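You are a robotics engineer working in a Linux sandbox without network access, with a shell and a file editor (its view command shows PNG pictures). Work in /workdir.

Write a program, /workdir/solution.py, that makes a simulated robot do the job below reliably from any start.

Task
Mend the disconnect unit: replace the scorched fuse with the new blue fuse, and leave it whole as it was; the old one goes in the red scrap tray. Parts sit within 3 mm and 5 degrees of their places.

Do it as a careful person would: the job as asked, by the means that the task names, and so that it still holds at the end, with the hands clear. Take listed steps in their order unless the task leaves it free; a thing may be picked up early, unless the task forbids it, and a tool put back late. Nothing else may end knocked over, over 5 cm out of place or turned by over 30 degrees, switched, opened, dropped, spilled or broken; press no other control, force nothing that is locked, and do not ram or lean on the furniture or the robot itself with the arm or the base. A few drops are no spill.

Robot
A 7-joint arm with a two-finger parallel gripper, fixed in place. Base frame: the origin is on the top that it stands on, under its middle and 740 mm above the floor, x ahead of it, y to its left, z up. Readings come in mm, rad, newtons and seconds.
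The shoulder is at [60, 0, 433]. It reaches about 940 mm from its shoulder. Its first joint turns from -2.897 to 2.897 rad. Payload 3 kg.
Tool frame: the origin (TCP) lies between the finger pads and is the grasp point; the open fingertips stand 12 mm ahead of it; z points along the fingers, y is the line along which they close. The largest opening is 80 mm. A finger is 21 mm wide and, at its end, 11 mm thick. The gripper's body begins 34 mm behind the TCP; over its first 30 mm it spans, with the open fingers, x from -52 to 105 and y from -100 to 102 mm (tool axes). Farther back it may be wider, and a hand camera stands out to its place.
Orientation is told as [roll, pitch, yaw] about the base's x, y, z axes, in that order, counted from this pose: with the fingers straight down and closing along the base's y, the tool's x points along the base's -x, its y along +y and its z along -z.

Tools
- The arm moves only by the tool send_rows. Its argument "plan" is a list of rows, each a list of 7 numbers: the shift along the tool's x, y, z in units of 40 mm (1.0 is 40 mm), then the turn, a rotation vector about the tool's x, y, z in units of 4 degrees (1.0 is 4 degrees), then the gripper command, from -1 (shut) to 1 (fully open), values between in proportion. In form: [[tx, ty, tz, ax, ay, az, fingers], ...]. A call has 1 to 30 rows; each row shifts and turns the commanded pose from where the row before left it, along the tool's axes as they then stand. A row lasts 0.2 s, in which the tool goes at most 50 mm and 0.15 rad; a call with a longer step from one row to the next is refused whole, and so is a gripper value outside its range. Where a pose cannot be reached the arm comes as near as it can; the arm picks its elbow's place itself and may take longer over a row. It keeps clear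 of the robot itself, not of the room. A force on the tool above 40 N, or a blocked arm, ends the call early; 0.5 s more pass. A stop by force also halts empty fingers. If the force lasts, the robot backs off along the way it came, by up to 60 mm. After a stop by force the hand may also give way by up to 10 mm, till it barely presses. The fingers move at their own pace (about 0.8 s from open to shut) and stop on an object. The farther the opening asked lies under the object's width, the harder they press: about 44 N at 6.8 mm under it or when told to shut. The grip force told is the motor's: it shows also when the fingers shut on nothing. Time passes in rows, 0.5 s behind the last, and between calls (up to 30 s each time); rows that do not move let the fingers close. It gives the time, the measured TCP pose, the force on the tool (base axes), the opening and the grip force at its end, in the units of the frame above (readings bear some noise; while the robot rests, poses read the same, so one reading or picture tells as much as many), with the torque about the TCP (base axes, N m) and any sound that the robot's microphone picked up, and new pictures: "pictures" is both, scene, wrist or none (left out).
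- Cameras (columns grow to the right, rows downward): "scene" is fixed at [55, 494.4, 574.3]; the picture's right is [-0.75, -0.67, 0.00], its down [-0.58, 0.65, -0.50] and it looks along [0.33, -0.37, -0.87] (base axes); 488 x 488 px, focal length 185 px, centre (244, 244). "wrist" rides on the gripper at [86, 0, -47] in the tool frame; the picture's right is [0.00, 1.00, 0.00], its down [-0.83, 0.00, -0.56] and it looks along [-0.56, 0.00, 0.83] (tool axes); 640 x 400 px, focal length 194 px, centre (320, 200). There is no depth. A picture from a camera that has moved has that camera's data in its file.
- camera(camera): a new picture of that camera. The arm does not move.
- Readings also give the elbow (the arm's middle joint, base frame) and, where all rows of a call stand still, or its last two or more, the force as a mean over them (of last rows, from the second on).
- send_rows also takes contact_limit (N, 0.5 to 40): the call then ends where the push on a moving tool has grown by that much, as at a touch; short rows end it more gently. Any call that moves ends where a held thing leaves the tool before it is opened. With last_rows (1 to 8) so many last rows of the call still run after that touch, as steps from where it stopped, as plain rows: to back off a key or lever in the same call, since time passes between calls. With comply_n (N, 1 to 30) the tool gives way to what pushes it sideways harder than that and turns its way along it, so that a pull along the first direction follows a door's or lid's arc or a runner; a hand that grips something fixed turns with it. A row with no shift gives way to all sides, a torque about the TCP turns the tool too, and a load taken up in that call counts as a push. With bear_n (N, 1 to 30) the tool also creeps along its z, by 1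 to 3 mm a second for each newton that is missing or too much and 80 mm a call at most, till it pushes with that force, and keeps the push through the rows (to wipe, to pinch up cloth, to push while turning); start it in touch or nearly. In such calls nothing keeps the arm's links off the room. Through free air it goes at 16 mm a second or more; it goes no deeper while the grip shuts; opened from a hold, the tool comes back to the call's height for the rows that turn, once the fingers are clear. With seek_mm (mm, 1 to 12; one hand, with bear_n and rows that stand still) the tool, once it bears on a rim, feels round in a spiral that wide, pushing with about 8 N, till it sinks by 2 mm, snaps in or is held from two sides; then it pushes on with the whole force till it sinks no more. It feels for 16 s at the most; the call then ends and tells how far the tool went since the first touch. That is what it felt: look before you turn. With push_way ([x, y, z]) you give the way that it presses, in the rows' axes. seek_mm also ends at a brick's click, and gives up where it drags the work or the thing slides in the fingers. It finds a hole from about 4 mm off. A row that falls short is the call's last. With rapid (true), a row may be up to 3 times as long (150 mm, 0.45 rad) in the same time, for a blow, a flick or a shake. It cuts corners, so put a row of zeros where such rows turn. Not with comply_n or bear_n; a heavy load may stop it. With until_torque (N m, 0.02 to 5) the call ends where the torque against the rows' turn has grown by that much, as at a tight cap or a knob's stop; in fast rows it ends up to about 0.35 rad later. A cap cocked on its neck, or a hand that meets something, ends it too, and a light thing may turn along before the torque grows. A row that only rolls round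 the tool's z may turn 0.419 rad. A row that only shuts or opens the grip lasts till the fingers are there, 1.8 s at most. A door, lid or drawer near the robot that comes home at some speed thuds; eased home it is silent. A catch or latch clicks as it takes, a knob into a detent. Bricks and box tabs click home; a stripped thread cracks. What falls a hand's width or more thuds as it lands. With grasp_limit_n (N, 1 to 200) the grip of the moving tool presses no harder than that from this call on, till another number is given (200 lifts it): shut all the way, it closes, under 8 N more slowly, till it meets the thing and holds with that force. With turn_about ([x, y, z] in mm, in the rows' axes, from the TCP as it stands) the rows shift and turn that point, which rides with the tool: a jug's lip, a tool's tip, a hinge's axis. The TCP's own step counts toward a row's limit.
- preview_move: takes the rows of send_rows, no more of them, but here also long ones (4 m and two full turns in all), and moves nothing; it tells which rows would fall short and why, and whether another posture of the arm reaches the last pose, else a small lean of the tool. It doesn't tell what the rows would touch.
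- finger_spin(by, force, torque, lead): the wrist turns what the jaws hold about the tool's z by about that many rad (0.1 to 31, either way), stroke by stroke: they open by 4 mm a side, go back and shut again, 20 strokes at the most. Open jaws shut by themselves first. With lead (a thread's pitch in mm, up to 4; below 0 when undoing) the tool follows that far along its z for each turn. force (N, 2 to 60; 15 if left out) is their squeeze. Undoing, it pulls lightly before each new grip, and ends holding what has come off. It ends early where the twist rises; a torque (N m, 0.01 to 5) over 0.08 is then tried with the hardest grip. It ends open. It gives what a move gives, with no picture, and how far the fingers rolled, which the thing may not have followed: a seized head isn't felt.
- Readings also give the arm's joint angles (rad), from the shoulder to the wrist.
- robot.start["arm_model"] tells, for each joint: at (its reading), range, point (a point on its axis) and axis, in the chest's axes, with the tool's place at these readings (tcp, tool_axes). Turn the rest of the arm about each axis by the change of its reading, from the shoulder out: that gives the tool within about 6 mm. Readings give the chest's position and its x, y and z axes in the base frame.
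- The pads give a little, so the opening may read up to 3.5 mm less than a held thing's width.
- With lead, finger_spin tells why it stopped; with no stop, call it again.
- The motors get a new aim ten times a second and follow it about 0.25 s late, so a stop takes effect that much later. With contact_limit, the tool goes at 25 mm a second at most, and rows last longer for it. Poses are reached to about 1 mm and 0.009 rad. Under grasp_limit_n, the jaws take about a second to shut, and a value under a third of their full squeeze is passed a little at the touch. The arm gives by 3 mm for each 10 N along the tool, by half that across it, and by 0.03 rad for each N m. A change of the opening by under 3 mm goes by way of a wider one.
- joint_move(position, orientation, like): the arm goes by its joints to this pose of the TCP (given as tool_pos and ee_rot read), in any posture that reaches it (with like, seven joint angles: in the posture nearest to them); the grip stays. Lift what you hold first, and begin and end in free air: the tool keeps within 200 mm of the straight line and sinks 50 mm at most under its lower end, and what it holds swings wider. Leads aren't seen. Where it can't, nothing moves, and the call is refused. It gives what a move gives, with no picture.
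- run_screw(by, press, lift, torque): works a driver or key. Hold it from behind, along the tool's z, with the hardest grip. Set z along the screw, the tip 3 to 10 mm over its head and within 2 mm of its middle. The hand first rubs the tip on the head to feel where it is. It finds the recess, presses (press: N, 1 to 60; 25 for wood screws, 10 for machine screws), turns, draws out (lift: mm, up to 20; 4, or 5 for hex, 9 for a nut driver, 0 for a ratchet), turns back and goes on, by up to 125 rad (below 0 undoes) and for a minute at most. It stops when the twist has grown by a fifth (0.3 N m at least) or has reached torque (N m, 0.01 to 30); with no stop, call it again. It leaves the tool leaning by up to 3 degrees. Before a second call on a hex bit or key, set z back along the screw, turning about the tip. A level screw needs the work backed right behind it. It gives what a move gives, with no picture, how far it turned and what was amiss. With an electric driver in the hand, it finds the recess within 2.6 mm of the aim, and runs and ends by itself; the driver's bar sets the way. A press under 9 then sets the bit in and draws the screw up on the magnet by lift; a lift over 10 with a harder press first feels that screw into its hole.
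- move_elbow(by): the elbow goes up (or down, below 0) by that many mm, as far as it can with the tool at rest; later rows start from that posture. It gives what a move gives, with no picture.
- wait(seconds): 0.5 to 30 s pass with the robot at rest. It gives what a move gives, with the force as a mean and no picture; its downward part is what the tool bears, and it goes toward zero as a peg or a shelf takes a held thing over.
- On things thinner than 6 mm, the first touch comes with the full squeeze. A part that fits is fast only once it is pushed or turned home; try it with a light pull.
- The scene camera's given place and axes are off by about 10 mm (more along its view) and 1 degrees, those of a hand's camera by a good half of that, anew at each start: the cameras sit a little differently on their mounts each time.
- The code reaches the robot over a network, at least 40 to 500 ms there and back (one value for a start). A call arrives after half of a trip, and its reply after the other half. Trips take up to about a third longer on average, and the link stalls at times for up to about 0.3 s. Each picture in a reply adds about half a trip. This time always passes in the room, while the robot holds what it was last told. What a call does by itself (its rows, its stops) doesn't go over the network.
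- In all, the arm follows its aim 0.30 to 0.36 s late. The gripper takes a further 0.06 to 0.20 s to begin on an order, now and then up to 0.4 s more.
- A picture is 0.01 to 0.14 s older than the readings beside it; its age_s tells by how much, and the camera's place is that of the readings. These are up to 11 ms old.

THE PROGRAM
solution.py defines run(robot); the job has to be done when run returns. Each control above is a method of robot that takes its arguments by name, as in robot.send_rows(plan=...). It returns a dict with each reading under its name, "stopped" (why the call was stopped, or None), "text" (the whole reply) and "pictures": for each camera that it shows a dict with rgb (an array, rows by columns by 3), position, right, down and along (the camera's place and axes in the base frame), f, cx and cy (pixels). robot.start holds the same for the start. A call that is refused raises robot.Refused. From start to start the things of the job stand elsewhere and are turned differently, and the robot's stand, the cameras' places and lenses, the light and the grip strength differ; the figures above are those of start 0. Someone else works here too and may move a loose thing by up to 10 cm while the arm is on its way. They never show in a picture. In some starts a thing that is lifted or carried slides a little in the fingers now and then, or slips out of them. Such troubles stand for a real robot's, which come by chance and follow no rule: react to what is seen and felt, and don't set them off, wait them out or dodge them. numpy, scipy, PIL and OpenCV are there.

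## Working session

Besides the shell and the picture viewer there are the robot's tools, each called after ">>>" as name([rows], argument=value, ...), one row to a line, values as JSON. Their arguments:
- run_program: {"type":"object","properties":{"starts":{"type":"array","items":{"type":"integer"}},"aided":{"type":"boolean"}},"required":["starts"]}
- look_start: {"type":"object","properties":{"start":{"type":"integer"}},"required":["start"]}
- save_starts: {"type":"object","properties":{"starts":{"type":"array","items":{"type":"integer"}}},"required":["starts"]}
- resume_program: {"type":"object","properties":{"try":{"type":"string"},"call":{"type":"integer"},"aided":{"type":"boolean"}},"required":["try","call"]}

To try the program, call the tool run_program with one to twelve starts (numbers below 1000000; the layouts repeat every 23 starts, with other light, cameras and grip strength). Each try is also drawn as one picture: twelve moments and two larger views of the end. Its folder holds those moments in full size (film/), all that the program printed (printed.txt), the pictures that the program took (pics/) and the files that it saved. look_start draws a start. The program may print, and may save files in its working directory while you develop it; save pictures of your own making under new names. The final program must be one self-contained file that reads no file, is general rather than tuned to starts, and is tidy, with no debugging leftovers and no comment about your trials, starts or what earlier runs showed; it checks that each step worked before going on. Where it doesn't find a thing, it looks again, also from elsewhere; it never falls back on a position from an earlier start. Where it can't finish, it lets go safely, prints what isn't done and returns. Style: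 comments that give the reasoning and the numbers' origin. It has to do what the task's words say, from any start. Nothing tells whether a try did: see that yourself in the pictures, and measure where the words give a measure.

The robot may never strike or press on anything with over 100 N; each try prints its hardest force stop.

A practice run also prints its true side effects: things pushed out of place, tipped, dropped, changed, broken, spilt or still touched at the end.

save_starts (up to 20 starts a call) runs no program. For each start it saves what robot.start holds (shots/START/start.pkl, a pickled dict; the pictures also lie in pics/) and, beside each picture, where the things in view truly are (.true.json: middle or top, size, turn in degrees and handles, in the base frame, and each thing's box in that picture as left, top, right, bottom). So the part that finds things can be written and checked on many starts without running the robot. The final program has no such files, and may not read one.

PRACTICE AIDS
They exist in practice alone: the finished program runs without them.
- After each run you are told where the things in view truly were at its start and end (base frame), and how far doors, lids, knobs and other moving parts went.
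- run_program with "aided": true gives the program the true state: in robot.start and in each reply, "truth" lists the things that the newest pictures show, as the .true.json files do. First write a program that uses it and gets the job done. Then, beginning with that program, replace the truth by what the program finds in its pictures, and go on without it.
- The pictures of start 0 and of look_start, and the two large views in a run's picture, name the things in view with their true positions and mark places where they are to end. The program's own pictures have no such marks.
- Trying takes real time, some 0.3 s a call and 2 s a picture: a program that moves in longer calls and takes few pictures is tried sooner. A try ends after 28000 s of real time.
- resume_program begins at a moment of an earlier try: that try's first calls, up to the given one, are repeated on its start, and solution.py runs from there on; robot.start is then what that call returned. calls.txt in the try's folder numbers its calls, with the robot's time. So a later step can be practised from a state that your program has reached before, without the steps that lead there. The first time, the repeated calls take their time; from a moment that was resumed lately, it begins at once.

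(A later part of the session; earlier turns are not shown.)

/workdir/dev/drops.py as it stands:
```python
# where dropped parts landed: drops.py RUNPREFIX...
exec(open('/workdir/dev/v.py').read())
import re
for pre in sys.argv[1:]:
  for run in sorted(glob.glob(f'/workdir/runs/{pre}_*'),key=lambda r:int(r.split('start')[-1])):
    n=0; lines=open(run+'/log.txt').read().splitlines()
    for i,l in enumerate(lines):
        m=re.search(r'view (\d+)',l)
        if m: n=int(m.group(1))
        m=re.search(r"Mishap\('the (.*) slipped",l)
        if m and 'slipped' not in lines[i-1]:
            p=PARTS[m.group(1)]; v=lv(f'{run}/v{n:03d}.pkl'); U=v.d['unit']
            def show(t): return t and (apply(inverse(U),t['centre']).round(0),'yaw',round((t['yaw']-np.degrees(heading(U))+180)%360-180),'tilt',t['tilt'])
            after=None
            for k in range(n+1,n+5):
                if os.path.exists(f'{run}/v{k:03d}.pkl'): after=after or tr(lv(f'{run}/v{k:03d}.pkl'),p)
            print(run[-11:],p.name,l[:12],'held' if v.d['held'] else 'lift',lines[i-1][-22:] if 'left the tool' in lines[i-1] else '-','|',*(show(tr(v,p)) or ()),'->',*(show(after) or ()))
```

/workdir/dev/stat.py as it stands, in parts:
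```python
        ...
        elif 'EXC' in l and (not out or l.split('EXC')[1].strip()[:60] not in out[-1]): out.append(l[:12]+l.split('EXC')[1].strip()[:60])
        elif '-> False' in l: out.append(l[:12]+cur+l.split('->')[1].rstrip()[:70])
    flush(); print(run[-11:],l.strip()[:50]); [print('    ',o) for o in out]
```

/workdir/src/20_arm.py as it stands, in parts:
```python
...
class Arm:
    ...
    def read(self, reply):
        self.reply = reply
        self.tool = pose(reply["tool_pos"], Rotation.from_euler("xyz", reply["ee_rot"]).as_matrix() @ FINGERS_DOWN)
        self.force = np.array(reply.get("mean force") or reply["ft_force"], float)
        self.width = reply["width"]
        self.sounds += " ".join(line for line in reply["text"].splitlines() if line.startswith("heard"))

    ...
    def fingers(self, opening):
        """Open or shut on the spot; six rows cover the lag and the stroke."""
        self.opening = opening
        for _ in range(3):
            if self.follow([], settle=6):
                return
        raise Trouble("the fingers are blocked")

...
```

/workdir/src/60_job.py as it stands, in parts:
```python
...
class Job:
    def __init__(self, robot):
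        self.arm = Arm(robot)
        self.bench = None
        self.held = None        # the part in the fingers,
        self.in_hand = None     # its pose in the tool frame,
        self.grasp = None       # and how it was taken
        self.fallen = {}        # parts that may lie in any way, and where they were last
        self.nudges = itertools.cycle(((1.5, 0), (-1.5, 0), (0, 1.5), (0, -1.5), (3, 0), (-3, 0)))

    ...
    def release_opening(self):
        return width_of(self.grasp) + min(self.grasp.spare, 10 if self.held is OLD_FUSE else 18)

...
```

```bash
            if "snap" in arm.sounds or push > (24 if short < 3.5 else 15):
                break
            self.move(arm.aim.shifted(-UP * 1.2), settle=3)
        return "snap" in arm.sounds

    def seat(self):
        """Press the held part into its seat; if it stands on the rim, try just
        beside.  A part that is held badly is parked, to be gripped anew."""
        part, arm, bench = self.held, self.arm, self.bench
        home = bench.unit @ part.seat

        def aim_for(place, above=0.0):
            return Aim.within_stops(flat(z=above) @ place @ inverse(self.in_hand))

        if not self.held_as_usual():
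            return self.park()
        self.travel(aim_for(home, max(CARRY - home[2, 3], 30)), settle=2)
        arm.sounds = ""
        for attempt in range(3):
            target = home @ flat(*next(self.nudges) if attempt else ())
            self.move(aim_for(target, part.entry + 12), pace=6, settle=2, look=True, contact_limit=8)
            if not self.check_hold():
                break
            self.move(arm.trimmed(aim_for(target, part.entry + 4)), pace=3, settle=4, contact_limit=8)
            if self.press(aim_for(target)):
                self.release()
                if part.shape.support([arm.view()], home, 2.5) < 0.5:
                    self.fallen[part] = home[:3, 3]
                    raise Mishap(f"the {part.name} is not in its seat")
                bench.places[part] = home
                bench.seated.add(part)
                return
        self.move(aim_for(home, max(CARRY - home[2, 3], 30)), pace=6)
        self.park()

    # ---- the steps

    def shift(self, part, put, done):
        """Take a part and put it somewhere until it is seen to be there."""
        for _ in range(10):
            try:
                if self.held:
                    self.park()
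                self.search(part)
                if done(part):
                    return
                self.take(part)
                put()
            except Mishap as mishap:
                print(f"{str(mishap).capitalize()}; trying again.")
                self.arm.move(self.arm.aim.back(LOOK).eased(), pace=12)
        raise Trouble(f"the {part.name} can't be got to its place")

    def is_parked(self, part):
        """Upright on the table."""
        return self.bench.places[part][2, 3] < 1 and lean_of(self.bench.places[part]) < 0.01

    def is_scrapped(self, part):
        """Inside the tray's walls, and not standing over them by much."""
        self.search(TRAY)
        points = apply(inverse(self.bench.places[TRAY]) @ self.bench.places[part], part.points)
        return (np.abs(points).max(0) < (82, 52, 48)).all()

    def is_seated(self, part):
        return part in self.bench.seated

    def withdraw(self):
        """Put down whatever is still held, and take the hand clear."""
        arm = self.arm
        try:
            if self.held:
                self.park()
        except (Trouble, Mishap):
            if self.held:
                arm.move(arm.aim.at_height(15), pace=5, contact_limit=4)
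                self.release()
        arm.move(arm.aim.at_height(max(arm.aim.position[2], 250)).eased())


def run(robot):
    job = Job(robot)
    steps = [("find the unit", job.find_unit),
             ("find the blue fuse", job.search, NEW_FUSE),
             ("pull the service plug", job.shift, PLUG, job.park, job.is_parked),
             ("take the lid off", job.shift, LID, job.park, job.is_parked),
             ("scrap the scorched fuse", job.shift, OLD_FUSE, job.scrap, job.is_scrapped),
             ("fit the blue fuse", job.shift, NEW_FUSE, job.seat, job.is_seated),
             ("put the lid back", job.shift, LID, job.seat, job.is_seated),
             ("put the service plug back", job.shift, PLUG, job.seat, job.is_seated)]
    try:
        while steps:
            _, action, *arguments = steps[0]
            action(*arguments)
            steps.pop(0)
    except (Trouble, Mishap, robot.Refused) as trouble:
        print(f"Stopped: {trouble}.  Not done: {'; '.join(step[0] for step in steps)}.")
    job.withdraw()
E
python - <<'E'
s=open('/workdir/dev/wrap.py').read()
s=s.replace("(Lost,Trouble)","(Mishap,Trouble)").replace("apply(place,(0,0,part.height/2))","apply(place,part.middle)")
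s=s.replace('''yaw {((t['yaw']-np.degrees(heading(place))+90)%180-90):.1f}"''','''yaw {((t['yaw']-np.degrees(heading(place))+90)%180-90):.1f}"+(f" tilt {t['tilt']} vs {np.degrees(lean_of(place)):.0f}" if t['tilt'] or lean_of(place)>0.02 else '')''')
s=s.replace("pre=getattr(self,'in_hand',None);","pre=getattr(self,'in_hand',None); pre=None if pre is None else pre.copy();")
s=s.replace("lambda j,r,pre:['change',_d(pre,j.in_hand),'hold',_d(pose(UP*j.held.grip,FINGERS_DOWN),j.in_hand),","lambda j,r,pre:[r,'sup',np.array(getattr(j,'dbg',0)),'hold',_d(j.held.usual_hold,j.in_hand),")
s=s.replace("lambda j,r,pre,place:[r,_d(j.bench.unit,place)[[0,1,5]]])","lambda j,r,pre,aim:[r is not None,_d(j.bench.unit,aim.matrix@pose(axes=FINGERS_DOWN))])\n_trace(Job,'locate',lambda j,r,pre,p,spot:['at',apply(inverse(j.bench.unit),spot).round(),p in j.bench.places and _d(j.bench.unit,j.bench.places[p]),_err(p,j.bench.places.get(p))])\n_trace(Job,'approach',lambda j,r,pre,p:['cost %.0f'%r.cost,'w',width_of(r),'spare',r.spare,'roll',r.roll,'tool in part',_d(j.bench.places[p],r.tool@pose(axes=FINGERS_DOWN))])")
s=s.replace("_sup=Shape.support\n","""_ff=Shape.find_fallen
def _f(self,*a):
    r=_ff(self,*a); _log('find_fallen support %.2f'%r[1]); return r
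Shape.find_fallen=_f
""")
open('/workdir/dev/wrap.py','w').write(s)
open('/workdir/dev/inject.py','w').write('''
# ===== injected drops =====
_take=Job.take; _INJ=dict(rng=None,n=0)
def _t(self,part):
    if _INJ['rng'] is None:
        _INJ['rng']=np.random.default_rng(int(abs(self.arm.robot.start['tool_pos'][0])*10+abs(self.arm.robot.start['ft_force'][0])*1000)+SALT); _INJ['done']=set()
    rng=_INJ['rng']; was=part in self.bench.seated; key=(part,was)
    _take(self,part)
    if key in _INJ['done'] or not (was or _ST.get('put')=='seat'): return
    _INJ['done'].add(key)
    if rng.random()>CHANCE.get(part.name,0): return
    arm=self.arm; way=rng.uniform(0,6.28); a=arm.aim
    off=np.r_[rng.normal(0,SPREAD*(0.3 if part is LID else 1),2),0]
    tilt=turn(UP*way)@(rng.uniform(0,0.1 if part is LID else TILT),0,0)
    goal=Aim(a.position+off+UP*rng.uniform(-5,15),a.yaw+rng.normal(0,0.05 if part is LID else 0.15),tilt)
    for k in range(10):
        if self.room(goal)>-4 and self.bench.room(goal,60)>6: break
        goal=goal.shifted(UP*8)._replace(tilt=goal.tilt*0.85)
    _log('INJECT',part.name,off,np.degrees(tilt),goal.position[2]); self.move(goal,pace=20,settle=1)
    w=arm.width; arm.opening=w+14; arm.follow([],settle=5); arm.move(arm.aim.back(45).eased(),pace=20); arm.opening=0; arm.follow([],settle=4); self.move(settle=1)
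Job.take=_t
_shift=Job.shift
def _s(self,part,put,done): _ST['put']='seat' if done.__name__=='is_seated' else 'x'; return _shift(self,part,put,done)
Job.shift=_s
''')
open('/workdir/build.sh','w').write('''#!/bin/sh
# build.sh [dev ["SALT=..;CHANCE={..};SPREAD=..;TILT=.."]]
cd /workdir; cat src/[1-8]*.py > solution.py; [ "$1" = dev ] && cat dev/wrap.py >> solution.py
[ -n "$2" ] && { echo "$2" >> solution.py; cat dev/inject.py >> solution.py; }
python -m py_compile solution.py && wc -l solution.py
''')
E
sed -i 's/Lost/Mishap/' dev/drops.py
./build.sh dev; cat > /tmp/t.py <<'E'
exec(open('/workdir/dev/v.py').read())
import time
for run in ('015_start9','015_start17','015_start18','015_start15','015_start13','014_start1'):
    ns=(3,4,5) if '17' in run else (2,3,4)
    vs=[L(run,n) for n in ns]; last=L(run,12)
    for v in vs: v.arm=last.arm
    t=time.time(); b=Bench(last.d['unit']); b.update(vs,(TRAY,NEW_FUSE)+SPARES); b.chart(vs); print(run,'chart %.1f'%(time.time()-t),len(b.places))
    def g(part):
        t=time.time(); P=b.places[part]
        for k,gr in enumerate(grasps(b,part,P)):
            if has_room(b,part,P,gr): print('  ',part.name,k,'cost %.0f'%gr.cost,width_of(gr),gr.spare,gr.roll,dd(P,gr.tool@pose(axes=FINGERS_DOWN)),'%.1fs'%(time.time()-t)); return gr
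        print('  ',part.name,'NONE',k,time.time()-t)
    for part in (PLUG,LID):
        g(part); del b.places[part]; t=time.time()
        aim,ly=plan_parking(b,part,part.usual_hold,32,[(b.places[NEW_FUSE],box(45,45,50))]); b.places[part]=ly; print('     park',dd(b.unit,ly),'%.1fs'%(time.time()-t))
    g(OLD_FUSE); del b.places[OLD_FUSE]; t=time.time(); aim=plan_scrapping(b,OLD_FUSE.usual_hold,36); print('     tray',dd(b.places[TRAY],aim.matrix@OLD_FUSE.usual_hold),'%.1fs'%(time.time()-t)); g(NEW_FUSE)
E
python /tmp/t.py
```

```text
1304 solution.py
015_start9 chart 8.1 7
   service plug 0 cost 0 14.0 18 0 [ 0.  0. 38.  0.  0.  0.] 0.0s
     park [ 96. 128.   0.   0.   0.   0.] 0.4s
   lid 0 cost 0 14.0 18 0 [-5.  0. 26.  0.  0.  0.] 0.0s
     park [-276.  -76.    0.    0.    0.    0.] 0.4s
   scorched fuse 0 cost 0 26.0 18 0 [ 0.  0. 22.  0.  0.  0.] 0.0s
     tray [ -0.  10.  14.   0.   0. 180.] 2.1s
   blue fuse 7 cost 6 26.0 18 0 [11.  0. 22.  0.  0. -0.] 0.1s
015_start17 chart 7.4 7
   service plug 0 cost 0 14.0 18 0 [ 0.  0. 38.  0.  0.  0.] 0.0s
     park [ 72. 128.   0.   0.   0.   0.] 0.4s
   lid 0 cost 0 14.0 18 0 [-5.  0. 26.  0.  0.  0.] 0.0s
     park [372. 164.   0.   0.   0. -45.] 0.5s
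   scorched fuse 0 cost 0 26.0 18 0 [ 0.  0. 22.  0.  0.  0.] 0.1s
     tray [-2.2  0.   7.4  0.   8.6  0. ] 0.1s
   blue fuse 0 cost 0 26.0 18 0 [ 0.  0. 22.  0.  0.  0.] 0.1s
015_start18 chart 8.0 7
   service plug 0 cost 0 14.0 18 0 [ 0.  0. 38.  0.  0.  0.] 0.0s
     park [204.  32.   0.   0.   0.   0.] 0.4s
   lid 0 cost 0 14.0 18 0 [-5.  0. 26.  0.  0.  0.] 0.0s
     park [-288.  -64.    0.    0.    0.    0.] 0.4s
   scorched fuse 0 cost 0 26.0 18 0 [ 0.  0. 22.  0.  0.  0.] 0.0s
     tray [ 0. -0.  4.  0.  0. -0.] 0.0s
   blue fuse 20 cost 9 26.0 18 0 [  2.2   0.   25.9  18.    0.  179.1] 0.1s
015_start15 chart 10.1 7
   service plug 0 cost 0 14.0 18 0 [-0. -0. 38.  0.  0.  0.] 0.1s
     park [204.  32.   0.   0.   0.  -0.] 0.5s
   lid 0 cost 0 14.0 18 0 [-5.  0. 26.  0.  0.  0.] 0.0s
     park [-288.  -64.    0.    0.    0.    0.] 0.4s
   scorched fuse 0 cost 0 26.0 18 0 [ 0.  0. 22.  0.  0.  0.] 0.0s
     tray [  0.   0.   4.   0.   0. 180.] 0.0s
   blue fuse 5 cost 6 26.0 18 0 [-11.   0.  22.   0.   0. 180.] 0.1s
015_start13 chart 11.3 7
   service plug 0 cost 0 14.0 18 0 [ 0.  0. 38.  0.  0.  0.] 0.0s
     park [120. 128.   0.   0.   0.   0.] 0.4s
   lid 0 cost 0 14.0 18 0 [-5.  0. 26.  0.  0.  0.] 0.0s
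     park [-288.  -64.    0.    0.    0.    0.] 0.4s
   scorched fuse 0 cost 0 26.0 18 0 [ 0.  0. 22.  0.  0.  0.] 0.0s
     tray [0. 0. 4. 0. 0. 0.] 0.0s
   blue fuse 0 cost 1 26.0 18 0 [-0.  0. 22.  0.  0. -0.] 0.0s
014_start1 chart 7.4 7
   service plug 0 cost 0 14.0 18 0 [ 0. -0. 38.  0.  0.  0.] 0.0s
     park [204.  32.   0.   0.   0.  -0.] 0.4s
   lid 0 cost 0 14.0 18 0 [-5.  0. 26.  0.  0.  0.] 0.0s
     park [240. 272.   0.   0.   0. -30.] 0.4s
   scorched fuse 0 cost 0 26.0 18 0 [ 0.  0. 22.  0.  0.  0.] 0.0s
     tray [  0.  -0.   4.   0.   0. 180.] 0.0s
   blue fuse 6 cost 6 26.0 18 0 [-11.  -0.  22.   0.   0.  -0.] 0.1s
```

```bash
cd /workdir && python - <<'E'
s=open('src/60_job.py').read()
s=s.replace('''        self.held = None
        place = self.arm.tool @ self.in_hand
        self.arm.fingers(self.release_opening())
''','''        place, opening, self.held = self.arm.tool @ self.in_hand, self.release_opening(), None
        self.arm.fingers(opening)
''')
open('src/60_job.py','w').write(s)
s=open('dev/stat.py').read()
s=s.replace("        elif '-> False' in l:","        elif 'INJECT' in l or 'find_fallen' in l or '-> at' in l or ('-> cost' in l and 'cost 0 ' not in l and 'cost 1 ' not in l and 'cost 2 ' not in l and 'cost 3 ' not in l): out.append(l[:12]+re.sub(' +',' ',l[12:].strip())[:150])\n        elif '-> False' in l:")
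open('dev/stat.py','w').write(s)
E
./build.sh dev
```

```text
1303 solution.py
```

>>> run_program(starts=[1,3,4,6,9,11,17,18], aided=true)

```text
start 1: the program ran to its end; ended at 395 s after 121 calls; force stops 0; side effects: none; picture: runs/016_start1/film.png
truly, at the start (base frame, mm): blue fuse middle [374.0, 443.0, 15.0], turned -98.0 degrees; grey lid middle [431.0, 247.0, 61.0], turned 45.0 degrees; orange service plug middle [499.0, 279.0, 63.0], turned 45.0 degrees; red scrap tray top [244.0, 239.0, 4.0], turned 46.0 degrees; red scrap tray middle [244.0, 239.0, 18.0], turned 46.0 degrees
truly, at the end (base frame, mm): grey lid middle [431.0, 247.0, 61.0], turned 45.0 degrees; orange service plug middle [499.0, 279.0, 63.0], turned 45.0 degrees; scorched fuse middle [244.0, 240.0, 19.0], turned -135.0 degrees; red scrap tray top [244.0, 239.0, 4.0], turned 46.0 degrees; yellow fuse middle [636.0, 382.0, 15.0], turned 45.0 degrees; green fuse middle [523.0, 495.0, 15.0], turned 45.0 degrees; red scrap tray middle [244.0, 239.0, 18.0], turned 46.0 degrees
The blue fuse slipped out of the fingers; trying again.

start 3: the program ran to its end; ended at 549 s after 147 calls; force stops 0; side effects: none; picture: runs/016_start3/film.png
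truly, at the start (base frame, mm): blue fuse middle [195.0, 715.0, 15.0], turned -3.0 degrees; grey lid middle [230.0, 480.0, 61.0], turned 90.0 degrees; orange service plug middle [255.0, 550.0, 63.0], turned 90.0 degrees; red scrap tray top [83.0, 374.0, 4.0], turned 98.0 degrees; leaflet middle [-144.0, 497.0, 133.0], turned 103.0 degrees; red scrap tray middle [83.0, 374.0, 18.0], turned 98.0 degrees; green fuse middle [120.0, 720.0, 15.0], turned 90.0 degrees
truly, at the end (base frame, mm): grey lid middle [230.0, 480.0, 61.0], turned 90.0 degrees; orange service plug middle [313.0, 567.0, 16.0], turned 90.0 degrees; yellow fuse middle [280.0, 720.0, 15.0], turned 90.0 degrees; green fuse middle [120.0, 720.0, 15.0], turned 90.0 degrees
The lid slipped out of the fingers; trying again.
The service plug slipped out of the fingers; trying again.
Stopped: the service plug can't be located.  Not done: put the service plug back.

start 4: the program ran to its end; ended at 562 s after 151 calls; force stops 0; side effects: none; picture: runs/016_start4/film.png
truly, at the start (base frame, mm): blue fuse middle [399.0, 274.0, 15.0], turned -13.0 degrees; grey lid middle [467.0, 71.0, 61.0], turned 45.0 degrees; orange service plug middle [534.0, 102.0, 63.0], turned 45.0 degrees; red scrap tray top [301.0, 171.0, 4.0], turned 43.0 degrees
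truly, at the end (base frame, mm): grey lid middle [467.0, 71.0, 61.0], turned 45.0 degrees; orange service plug middle [534.0, 102.0, 63.0], turned 45.0 degrees; scorched fuse middle [300.0, 171.0, 19.0], turned 43.0 degrees; red scrap tray top [301.0, 171.0, 4.0], turned 43.0 degrees; yellow fuse middle [672.0, 205.0, 15.0], turned 45.0 degrees; green fuse middle [559.0, 318.0, 15.0], turned 45.0 degrees; red scrap tray middle [301.0, 171.0, 18.0], turned 43.0 degrees; leaflet middle [293.0, 424.0, 133.0], turned 47.0 degrees

start 6: the program ran to its end; ended at 411 s after 126 calls; force stops 0; side effects: none; picture: runs/016_start6/film.png
truly, at the start (base frame, mm): blue fuse middle [372.0, 359.0, 15.0], turned -41.0 degrees; grey lid middle [431.0, 177.0, 61.0], turned 45.0 degrees; orange service plug middle [499.0, 209.0, 63.0], turned 45.0 degrees; red scrap tray top [229.0, 182.0, 4.0], turned 33.0 degrees; yellow fuse middle [636.0, 311.0, 15.0], turned 45.0 degrees; red scrap tray middle [229.0, 182.0, 18.0], turned 33.0 degrees
truly, at the end (base frame, mm): grey lid middle [431.0, 177.0, 61.0], turned 45.0 degrees; orange service plug middle [499.0, 209.0, 63.0], turned 45.0 degrees; scorched fuse middle [238.0, 190.0, 19.0], turned -147.0 degrees; red scrap tray top [229.0, 182.0, 4.0], turned 33.0 degrees; yellow fuse middle [636.0, 311.0, 15.0], turned 45.0 degrees; green fuse middle [523.0, 424.0, 15.0], turned 45.0 degrees; red scrap tray middle [229.0, 182.0, 18.0], turned 33.0 degrees
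The lid slipped out of the fingers; trying again.

start 9: the program ran to its end; ended at 262 s after 100 calls; force stops 0; side effects: none; picture: runs/016_start9/film.png
truly, at the start (base frame, mm): blue fuse middle [334.0, 585.0, 15.0], turned 73.0 degrees; grey lid middle [230.0, 480.0, 61.0], turned 90.0 degrees; orange service plug middle [255.0, 550.0, 63.0], turned 90.0 degrees; red scrap tray top [61.0, 430.0, 4.0], turned 87.0 degrees; leaflet middle [-118.0, 591.0, 133.0], turned 92.0 degrees; red scrap tray middle [61.0, 430.0, 18.0], turned 87.0 degrees; green fuse middle [120.0, 720.0, 15.0], turned 90.0 degrees
truly, at the end (base frame, mm): grey lid middle [230.0, 480.0, 61.0], turned 90.0 degrees; orange service plug middle [255.0, 550.0, 63.0], turned 90.0 degrees; scorched fuse middle [59.0, 429.0, 19.0], turned 87.0 degrees; red scrap tray top [61.0, 430.0, 4.0], turned 87.0 degrees; yellow fuse middle [280.0, 720.0, 15.0], turned 90.0 degrees; green fuse middle [120.0, 720.0, 15.0], turned 90.0 degrees; red scrap tray middle [61.0, 430.0, 18.0], turned 87.0 degrees; leaflet middle [-118.0, 591.0, 133.0], turned 92.0 degrees

start 11: the program ran to its end; ended at 378 s after 132 calls; force stops 0; side effects: none; picture: runs/016_start11/film.png
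truly, at the start (base frame, mm): blue fuse middle [447.0, 230.0, 15.0], turned 169.0 degrees; grey lid middle [467.0, 71.0, 61.0], turned 45.0 degrees; orange service plug middle [534.0, 102.0, 63.0], turned 45.0 degrees; red scrap tray top [269.0, 117.0, 4.0], turned 29.0 degrees
truly, at the end (base frame, mm): grey lid middle [467.0, 71.0, 61.0], turned 45.0 degrees; orange service plug middle [534.0, 102.0, 63.0], turned 45.0 degrees; scorched fuse middle [276.0, 123.0, 19.0], turned 29.0 degrees; red scrap tray top [269.0, 117.0, 4.0], turned 29.0 degrees; yellow fuse middle [672.0, 205.0, 15.0], turned 45.0 degrees; green fuse middle [559.0, 318.0, 15.0], turned 45.0 degrees; red scrap tray middle [269.0, 117.0, 18.0], turned 29.0 degrees
The lid slipped out of the fingers; trying again.

start 17: the program ran to its end; ended at 308 s after 103 calls; force stops 0; side effects: none; picture: runs/016_start17/film.png
truly, at the start (base frame, mm): blue fuse middle [616.0, -157.0, 15.0], turned -1.0 degrees; grey lid middle [380.0, -180.0, 61.0], turned 0.0 degrees; orange service plug middle [450.0, -205.0, 63.0], turned 0.0 degrees; red scrap tray top [265.0, -28.0, 4.0], turned 0.0 degrees; leaflet middle [442.0, 159.0, 133.0], turned 0.0 degrees
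truly, at the end (base frame, mm): grey lid middle [380.0, -180.0, 61.0], turned 0.0 degrees; orange service plug middle [450.0, -205.0, 63.0], turned 0.0 degrees; scorched fuse middle [268.0, -29.0, 19.0], turned 0.0 degrees; red scrap tray top [265.0, -28.0, 4.0], turned 0.0 degrees; yellow fuse middle [620.0, -230.0, 15.0], turned 0.0 degrees; green fuse middle [620.0, -70.0, 15.0], turned 0.0 degrees; red scrap tray middle [265.0, -28.0, 18.0], turned 0.0 degrees; leaflet middle [442.0, 159.0, 133.0], turned 0.0 degrees

start 18: the program ran to its end; ended at 389 s after 140 calls; force stops 0; side effects: none; picture: runs/016_start18/film.png
truly, at the start (base frame, mm): blue fuse middle [332.0, 727.0, 15.0], turned 147.0 degrees; grey lid middle [330.0, 380.0, 61.0], turned 90.0 degrees; orange service plug middle [355.0, 450.0, 63.0], turned 90.0 degrees; red scrap tray top [162.0, 349.0, 4.0], turned 94.0 degrees; red scrap tray middle [162.0, 349.0, 18.0], turned 94.0 degrees; yellow fuse middle [380.0, 620.0, 15.0], turned 90.0 degrees; green fuse middle [220.0, 620.0, 15.0], turned 90.0 degrees; leaflet middle [-33.0, 460.0, 133.0], turned 86.0 degrees
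truly, at the end (base frame, mm): grey lid middle [330.0, 380.0, 61.0], turned 90.0 degrees; orange service plug middle [355.0, 450.0, 63.0], turned 90.0 degrees; scorched fuse middle [163.0, 349.0, 19.0], turned 94.0 degrees; red scrap tray top [162.0, 349.0, 4.0], turned 94.0 degrees; yellow fuse middle [380.0, 620.0, 15.0], turned 90.0 degrees; green fuse middle [220.0, 620.0, 15.0], turned 90.0 degrees; red scrap tray middle [162.0, 349.0, 18.0], turned 94.0 degrees; leaflet middle [-33.0, 460.0, 133.0], turned 86.0 degrees
```

```bash
cd /workdir && ls && python dev/stat.py 016 && python dev/drops.py 016
```

```text
__pycache__
build.sh
dev
my
pics
runs
shots
solution.py
src
start0
/016_start1 394.7 c121  end; real 325 cpu 55
      175.2 c50  -> cost 10 w 26.0 spare 10 roll 0 tool in part [ 11. 0. 22. 0. 0. 180.]
     DROP blue fuse at  186.8 c54  w 0.0 z 93.0
      186.8 c54  Mishap('the blue fuse slipped out of the fingers')
      233.5 c61  find_fallen support 0.71
      233.5 c61  -> at [ 89. 173. 93.] [100.4 180.9 0. -0. 0. 36.3] truth-est [-0.3 0.3 0. ] yaw -0.3
/016_start3 548.9 c147  end; real 450 cpu 117
     DROP lid at  100.1 c27  w 0.0 z 98.1
      100.1 c27  Mishap('the lid slipped out of the fingers')
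      142.0 c34  find_fallen support 0.00
      142.0 c34  -> at [ 73. 104. 98.] False
      157.8 c37  find_fallen support 0.00
      157.8 c37  -> at [129. 340. 77.] False
      167.9 c40  find_fallen support 0.20
      167.9 c40  -> at [244. -50. 22.] False
      179.4 c43  find_fallen support 0.99
      179.4 c43  -> at [-48. 58. 60.] [20.6 24. 49.2 -4.2 1.8 2.5] truth-est [-0.1 -0.4 -0.2] yaw -0.5 tilt 4 vs 5
      258.5 c70  scorched fuse False False
      306.9 c76  find_fallen support 0.80
      306.9 c76  -> at [-105. 147. 3.] [-104.5 147.3 0. -0. 0. 7.3] truth-est [-0.5 -0.4 4. ] yaw -0.3
     DROP service plug at  441.7 c123 w 0.1 z 108.6
      441.7 c123 Mishap('the service plug slipped out of the fingers')
      478.8 c130 find_fallen support 0.86
      478.8 c130 -> at [ 84. -112. 109.] [ 87.2 -107.9 18.4 -92.8 -0.7 0.6] truth-est [0.2 1.2 1.7] yaw -0.9 tilt 92 vs 93
      546.4 c146 Trouble("the service plug can't be located")
/016_start4 561.8 c151  end; real 482 cpu 120
      152.6 c47  scorched fuse False False
      202.4 c53  find_fallen support 0.00
      202.4 c53  -> at [-47. 189. 3.] False
      222.8 c57  find_fallen support 0.00
      222.8 c57  -> at [ 97. 303. 54.] False
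      235.6 c60  find_fallen support 0.00
      235.6 c60  -> at [-48. 191. 26.] False
      247.3 c63  find_fallen support 0.40
      247.3 c63  -> at [-47. 203. 17.] False
      268.3 c66  find_fallen support 0.00
      268.3 c66  -> at [-36. 55. 3.] False
      316.8 c72  find_fallen support 0.33
      316.8 c72  -> at [-47. 189. 3.] False
      344.9 c76  find_fallen support 0.00
      344.9 c76  -> at [ 96. 303. 55.] False
      357.5 c79  find_fallen support 0.32
      357.5 c79  -> at [-46. 186. 31.] False
      390.8 c83  find_fallen support 0.70
      390.8 c83  -> at [-44. 275. -7.] [-47.2 188.5 -0. -0. -0. -2.4] truth-est [0.5 0.7 4. ] yaw 0.3
/016_start6 411.1 c126  end; real 342 cpu 56
     DROP lid at   93.2 c27  w 0.0 z 96.3
       93.2 c27  Mishap('the lid slipped out of the fingers')
      131.2 c34  find_fallen support 0.00
      131.2 c34  -> at [163. 96. 96.] False
      148.1 c37  find_fallen support 0.00
      148.1 c37  -> at [-40. 396. 91.] False
      161.9 c40  find_fallen support 0.00
      161.9 c40  -> at [ 88. 388. 75.] False
      171.1 c43  find_fallen support 0.98
      171.1 c43  -> at [19. 75. 57.] [86.2 37.7 48.6 -2.6 1.3 -0.3] truth-est [ 0.2 0.6 -0.5] yaw 0.3 tilt 3 vs 3
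/016_start9 262.4 c100  end; real 221 cpu 23
      148.3 c49  -> cost 6 w 26.0 spare 18 roll 0 tool in part [11. 0. 22. 0. 0. -0.]
016_start11 377.7 c132  end; real 321 cpu 42
     DROP lid at   96.6 c27  w 0.0 z 94.7
       96.6 c27  Mishap('the lid slipped out of the fingers')
      133.4 c34  find_fallen support 0.00
      133.4 c34  -> at [104. 50. 95.] False
      141.8 c37  find_fallen support 0.96
      141.8 c37  -> at [-42. 47. 55.] [25.4 9.2 46.7 -3.4 -0.2 -0.3] truth-est [0.6 0.1 0.3] yaw 0.3 tilt 3 vs 3
016_start17 308.3 c103  end; real 243 cpu 25
        5.5 c2   - False [0. 0. 0.] [0. 0. 0.] None
016_start18 389.5 c140  end; real 339 cpu 52
      149.2 c49  -> cost 9 w 26.0 spare 18 roll 0 tool in part [ 2.2 0. 25.9 -18. -0. -179.1]
      159.2 c53  blue fuse False sup [0.74 0.74 0.47 0.41] hold [-2.6 -0.  -4.6 -0.  11.7 -0. ] 
      176.6 c60  blue fuse False False
      214.8 c66  find_fallen support 0.72
      214.8 c66  -> at [132. 152. 0.] [131.4 153.7 0.5 6.7 1.1 -14.4] truth-est [ 0.6 -0.1 -0.3] yaw -0.7 tilt 0 vs 7
      232.2 c68  -> cost 10 w 26.0 spare 18 roll 0 tool in part [-3.2 -0. 26.2 0. 9.5 -0. ]
      242.3 c72  blue fuse False sup [0.74 0.74 0.47 0.41] hold [ 5.6  0.  -3.7  0.  -9.5  0. ] 
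/016_start1 blue fuse  186.8 c54   lift 3  -0.05] w 0.0 z 93.0 | [ 98. 179.  15.] yaw -143 tilt 0 -> [100. 181.  15.] yaw -144 tilt 0
/016_start3 lid  100.1 c27   held 0.  -1.1] w 0.0 z 98.1 | [ 0.  1. 88.] yaw 0 tilt 0 -> [21. 25. 66.] yaw 2 tilt 4
/016_start3 service plug  441.7 c123  lift 3  0.04] w 0.1 z 108.6 | [  84. -111.   23.] yaw 0 tilt 0 -> [ 87. -83.  16.] yaw 0 tilt 92
/016_start6 lid   93.2 c27   held 0.5  0.4] w 0.0 z 96.3 | [ 1.  2. 88.] yaw 0 tilt 0 -> [87. 39. 65.] yaw 0 tilt 3
016_start11 lid   96.6 c27   held 0.2  0. ] w 0.0 z 94.7 | [ 1. -1. 87.] yaw 0 tilt 0 -> [26. 10. 64.] yaw 0 tilt 3
```

```bash
cd /workdir && cat src/10_head.py src/20_arm.py
```

```text
"""Replace the scorched fuse of the disconnect unit with the blue one.

The leaflet builds the unit up as fuse, lid, service plug, so it comes apart
the other way round.  Plug and lid wait on the table meanwhile.

The hand camera finds everything.  Its mount is up to a centimetre off while
the fits leave about 1 mm and 1 degree, so it is first calibrated on the lid.
Lengths are in mm, angles in rad, forces in N; poses are 4 x 4 matrices.
"""
import heapq
import itertools
from collections import namedtuple

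import cv2
import numpy as np
from scipy import ndimage
from scipy.spatial.transform import Rotation

UP = np.array([0.0, 0.0, 1.0])


class Trouble(Exception):
    """A step failed and there is no way left to mend it."""


class Mishap(Exception):
    """A part is not where or as it should be; it has to be found and gripped anew."""


# ------------------------------------------------------------------ geometry

def turn(vector):
    return Rotation.from_rotvec(vector).as_matrix()


def pose(position=(0, 0, 0), axes=np.eye(3)):
    matrix = np.eye(4)
    matrix[:3, :3], matrix[:3, 3] = axes, position
    return matrix


def flat(x=0.0, y=0.0, z=0.0, yaw=0.0):
    """The pose of something level."""
    return pose((x, y, z), turn(UP * yaw))


def inverse(matrix):
    return np.linalg.inv(matrix)


def apply(matrix, points):
    return np.asarray(points, float) @ matrix[:3, :3].T + matrix[:3, 3]


def heading(matrix):
    return np.arctan2(matrix[1, 0], matrix[0, 0])


def wrap(angle):
    return (angle + np.pi) % (2 * np.pi) - np.pi


def angle_between(a, b):
    return Rotation.from_matrix(a[:3, :3].T @ b[:3, :3]).magnitude()


def lean_of(matrix):
    """How far the z axis is from pointing up."""
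    return np.arccos(np.clip(matrix[2, 2], -1, 1))


def squared(matrix, axis, direction, pivot):
    """Turned about one of its points till one of its axes is parallel to a direction."""
    normal = np.cross(matrix[:3, axis], direction) * np.sign(matrix[:3, axis] @ direction)
    spin = normal / np.sinc(np.arcsin(min(np.linalg.norm(normal), 1)) / np.pi)
    return pose(apply(matrix, pivot), turn(spin) @ matrix[:3, :3]) @ pose(-pivot)


def box(x, y, z):
    """Lower and upper corner; a single number stands for a half-width."""
    return np.array([(-s, s) if np.isscalar(s) else s for s in (x, y, z)], float).T


def filling(block, spacing):
    """Points all through a box, its faces included."""
    lines = [np.linspace(a, b, int(np.ceil((b - a) / spacing)) + 1) for a, b in block.T]
    return np.stack(np.meshgrid(*lines), -1).reshape(-1, 3)


def distance_to(block, points):
    """Distance from a box, negative inside it."""
    beyond = np.maximum(block[0] - points, points - block[1])
    return np.linalg.norm(np.maximum(beyond, 0), axis=-1) + np.minimum(beyond.max(-1), 0)


def crosses(block, eye, points):
    """Whether the lines from the eye to the points pass through a box."""
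    step = points - eye
    step = np.where(np.abs(step) < 1e-9, 1e-9, step)
    a, b = (block[0] - eye) / step, (block[1] - eye) / step
    enter, leave = np.minimum(a, b).max(-1), np.maximum(a, b).min(-1)
    return (enter < leave) & (leave > 0) & (enter < 1)


# ----------------------------------------------------------------------- arm

FINGERS_DOWN = np.diag([-1.0, 1.0, -1.0])   # the tool's axes at orientation zero
SHOULDER = np.array([60.0, 0.0, 433.0])
OPEN = 80.0


def polar(position):
    """Distance and bearing from the arm's first axis."""
    x, y = position[0] - SHOULDER[0], position[1] - SHOULDER[1]
    return np.hypot(x, y), np.arctan2(y, x)


def around(radius, bearing, z):
    return np.array([SHOULDER[0] + radius * np.cos(bearing), SHOULDER[1] + radius * np.sin(bearing), z])


class Aim(namedtuple("Aim", "position yaw tilt", defaults=(np.zeros(3),))):
    """A tool pose.  The yaw counts whole turns, so the wrist's stops can be
    planned for; the tilt is a level rotation vector in the base frame."""

    @classmethod
    def of(cls, matrix, near_yaw):
        axis = np.cross(-UP, matrix[:3, 2])
        tilt = axis / np.sinc(min(lean_of(-matrix), 3.1) / np.pi)
        yaw = heading(turn(-tilt) @ matrix[:3, :3] @ FINGERS_DOWN)
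        return cls(matrix[:3, 3].copy(), near_yaw + wrap(yaw - near_yaw), tilt)

    @classmethod
    def within_stops(cls, matrix):
        """Joint 7 (-3.65 to 2.08) has its middle 0.785 left of the bearing."""
        return cls.of(matrix, polar(matrix[:3, 3])[1] + 0.785)

    @property
    def matrix(self):
        return pose(self.position, turn(self.tilt) @ turn(UP * self.yaw) @ FINGERS_DOWN)

    def shifted(self, by):
        return self._replace(position=self.position + by)

    def back(self, by):
        """Drawn back along the fingers."""
        return self.shifted(-by * self.matrix[:3, 2])

    def at_height(self, z):
        return self.shifted(UP * (z - self.position[2]))

    def towards(self, goal, share):
        """Part of the way to the goal, in an arc round the robot's base."""
        (r0, b0), (r1, b1) = polar(self.position), polar(goal.position)
        z = self.position[2] + share * (goal.position[2] - self.position[2])
        return Aim(around(r0 + share * (r1 - r0), b0 + share * (b1 - b0), z),
                   self.yaw + share * (goal.yaw - self.yaw),
                   self.tilt + share * (goal.tilt - self.tilt))

    def posture(self):
        """Joint angles with the arm in one upright plane, None if too far.
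        The link lengths and offsets are those of the robot's arm model."""
        radius, bearing = polar(self.position)
        lean = self.tilt @ [-np.sin(bearing), np.cos(bearing), 0]
        out = radius + 207 * np.sin(lean) - 88 * np.cos(lean)
        up = self.position[2] + 207 * np.cos(lean) + 88 * np.sin(lean) - SHOULDER[2]
        upper, fore, span = np.hypot(316, 82.5), np.hypot(384, 82.5), np.hypot(out, up)
        if not 100 < span < upper + fore - 6:
            return None
        rise = np.arctan2(out, up) - np.arccos((upper**2 + span**2 - fore**2) / (2 * upper * span))
        bend = np.pi - np.arccos((upper**2 + fore**2 - span**2) / (2 * upper * fore))
        shoulder, forearm = rise - np.arctan2(82.5, 316), rise + bend + np.arctan2(82.5, 384)
        return np.array([bearing, shoulder, 0, forearm - shoulder, 0,
                         np.pi - forearm + lean, bearing - self.yaw])

    def reachable(self):
        """The joint ranges of the arm model, less a small margin.  A slight
        lean out of the arm's plane is taken up by joint 5."""
        q = self.posture()
        return (q is not None and abs(q[0]) < 2.8 and q[3] < 3.0 and q[5] > -0.52 and -3.55 < q[6] < 1.98
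                and abs(self.tilt @ [np.cos(q[0]), np.sin(q[0]), 0]) < 0.5)

    def eased(self):
        """A pose in free air, leaned and then shifted as far as the reach demands."""
        radius, bearing = polar(self.position)
        outward = np.array([np.cos(bearing), np.sin(bearing), 0]) * (1 if radius < 450 else -1)
        for k in range(25):
            aim = Aim(self.position + 10 * max(k - 6, 0) * outward, self.yaw,
                      self.tilt + 0.05 * min(k, 6) * np.cross(UP, outward))
            if aim.reachable():
                return aim
        return self


class Arm:
    """Moves by rows.  Rows count from the commanded pose, which differs from
    the measured one under load, so both are kept."""

    def __init__(self, robot):
        self.robot = robot
        self.mount = np.zeros(6)      # the hand camera's offset from its nominal place
        self.opening = min(robot.start["width"], OPEN)
        self.sounds = ""
        self.read(robot.start)
        q = robot.start["joint angles"]
        self.aim = Aim.of(self.tool, q[0] + q[2] - q[4] - q[6])

    def read(self, reply):
        self.reply = reply
        self.tool = pose(reply["tool_pos"], Rotation.from_euler("xyz", reply["ee_rot"]).as_matrix() @ FINGERS_DOWN)
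        self.force = np.array(reply.get("mean force") or reply["ft_force"], float)
        self.width = reply["width"]
        self.sounds += " ".join(line for line in reply["text"].splitlines() if line.startswith("heard"))

    @property
    def position(self):
        return self.tool[:3, 3]

    def follow(self, aims, settle=0, look=False, **options):
        """Go through the poses, one a row.  False if the arm stopped short."""
        aims = list(aims)
        aims += (aims or [self.aim])[-1:] * settle
        for first in range(0, len(aims), 30):
            batch = aims[first:first + 30]
            rows, before = [], self.aim.matrix
            for aim in batch:
                step, before = inverse(before) @ aim.matrix, aim.matrix
                spin = Rotation.from_matrix(step[:3, :3]).as_rotvec(degrees=True)
                rows.append([float(x) for x in (*step[:3, 3] / 40, *spin / 4, self.opening / 40 - 1)])
            if look and first + 30 >= len(aims):
                options["pictures"] = "wrist"
            self.read(self.robot.send_rows(plan=rows, **options))
            if self.reply["stopped"] or "out of reach" in self.reply["text"]:
                nearest = min([self.aim] + batch, key=lambda a: np.linalg.norm(a.position - self.position)
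                              + 100 * angle_between(a.matrix, self.tool))
                self.aim = Aim.of(self.tool, nearest.yaw)
                return False
            self.aim = batch[-1]
        return True

    def way(self, start, goal, pace):
        """Rows of at most `pace` mm; long ways start and end gently."""
        radius = max(polar(start.position)[0], polar(goal.position)[0])
        sweep = abs(polar(goal.position)[1] - polar(start.position)[1])
        length = max(np.linalg.norm(goal.position - start.position), radius * sweep)
        spin = np.hypot(goal.yaw - start.yaw, np.linalg.norm(goal.tilt - start.tilt))
        rows = max(1, int(np.ceil(max(length / pace, spin / min(0.12, pace / 100)))))
        steps = np.ones(rows) if pace < 10 or rows < 2 else np.r_[0.35, 0.65, np.ones(rows - 2), 0.65, 0.35]
        return [start.towards(goal, share) for share in np.cumsum(steps) / steps.sum()]

    def move(self, *goals, pace=40.0, **options):
        aims = [self.aim]
        for goal in goals:
            aims += self.way(aims[-1], goal, pace)
        return self.follow(aims[1:], **options)

    def trimmed(self, aim):
        """The command that lands on a nearby pose: the arm at rest misses its
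        command by up to 1 mm, and would miss this one alike."""
        now = Aim.of(self.tool, self.aim.yaw)
        return Aim(*(wanted + told - got for wanted, told, got in zip(aim, self.aim, now)))

    def relax(self):
        """Command the pose that the arm has, so that it presses on nothing."""
        self.follow([Aim.of(self.tool, self.aim.yaw)], settle=1)

    def fingers(self, opening):
        """Open or shut on the spot; six rows cover the lag and the stroke."""
        self.opening = opening
        for _ in range(3):
            if self.follow([], settle=6):
                return
        raise Trouble("the fingers are blocked")

    def view(self):
        """A picture from where the hand is, with the pose read beside it."""
        if "wrist" not in (self.reply.get("pictures") or {}):
            self.follow([], settle=2, look=True)
        if "wrist" not in (self.reply.get("pictures") or {}):
            self.reply["pictures"] = self.robot.camera(camera="wrist")["pictures"]
        return View(self, self.reply["pictures"]["wrist"])
```

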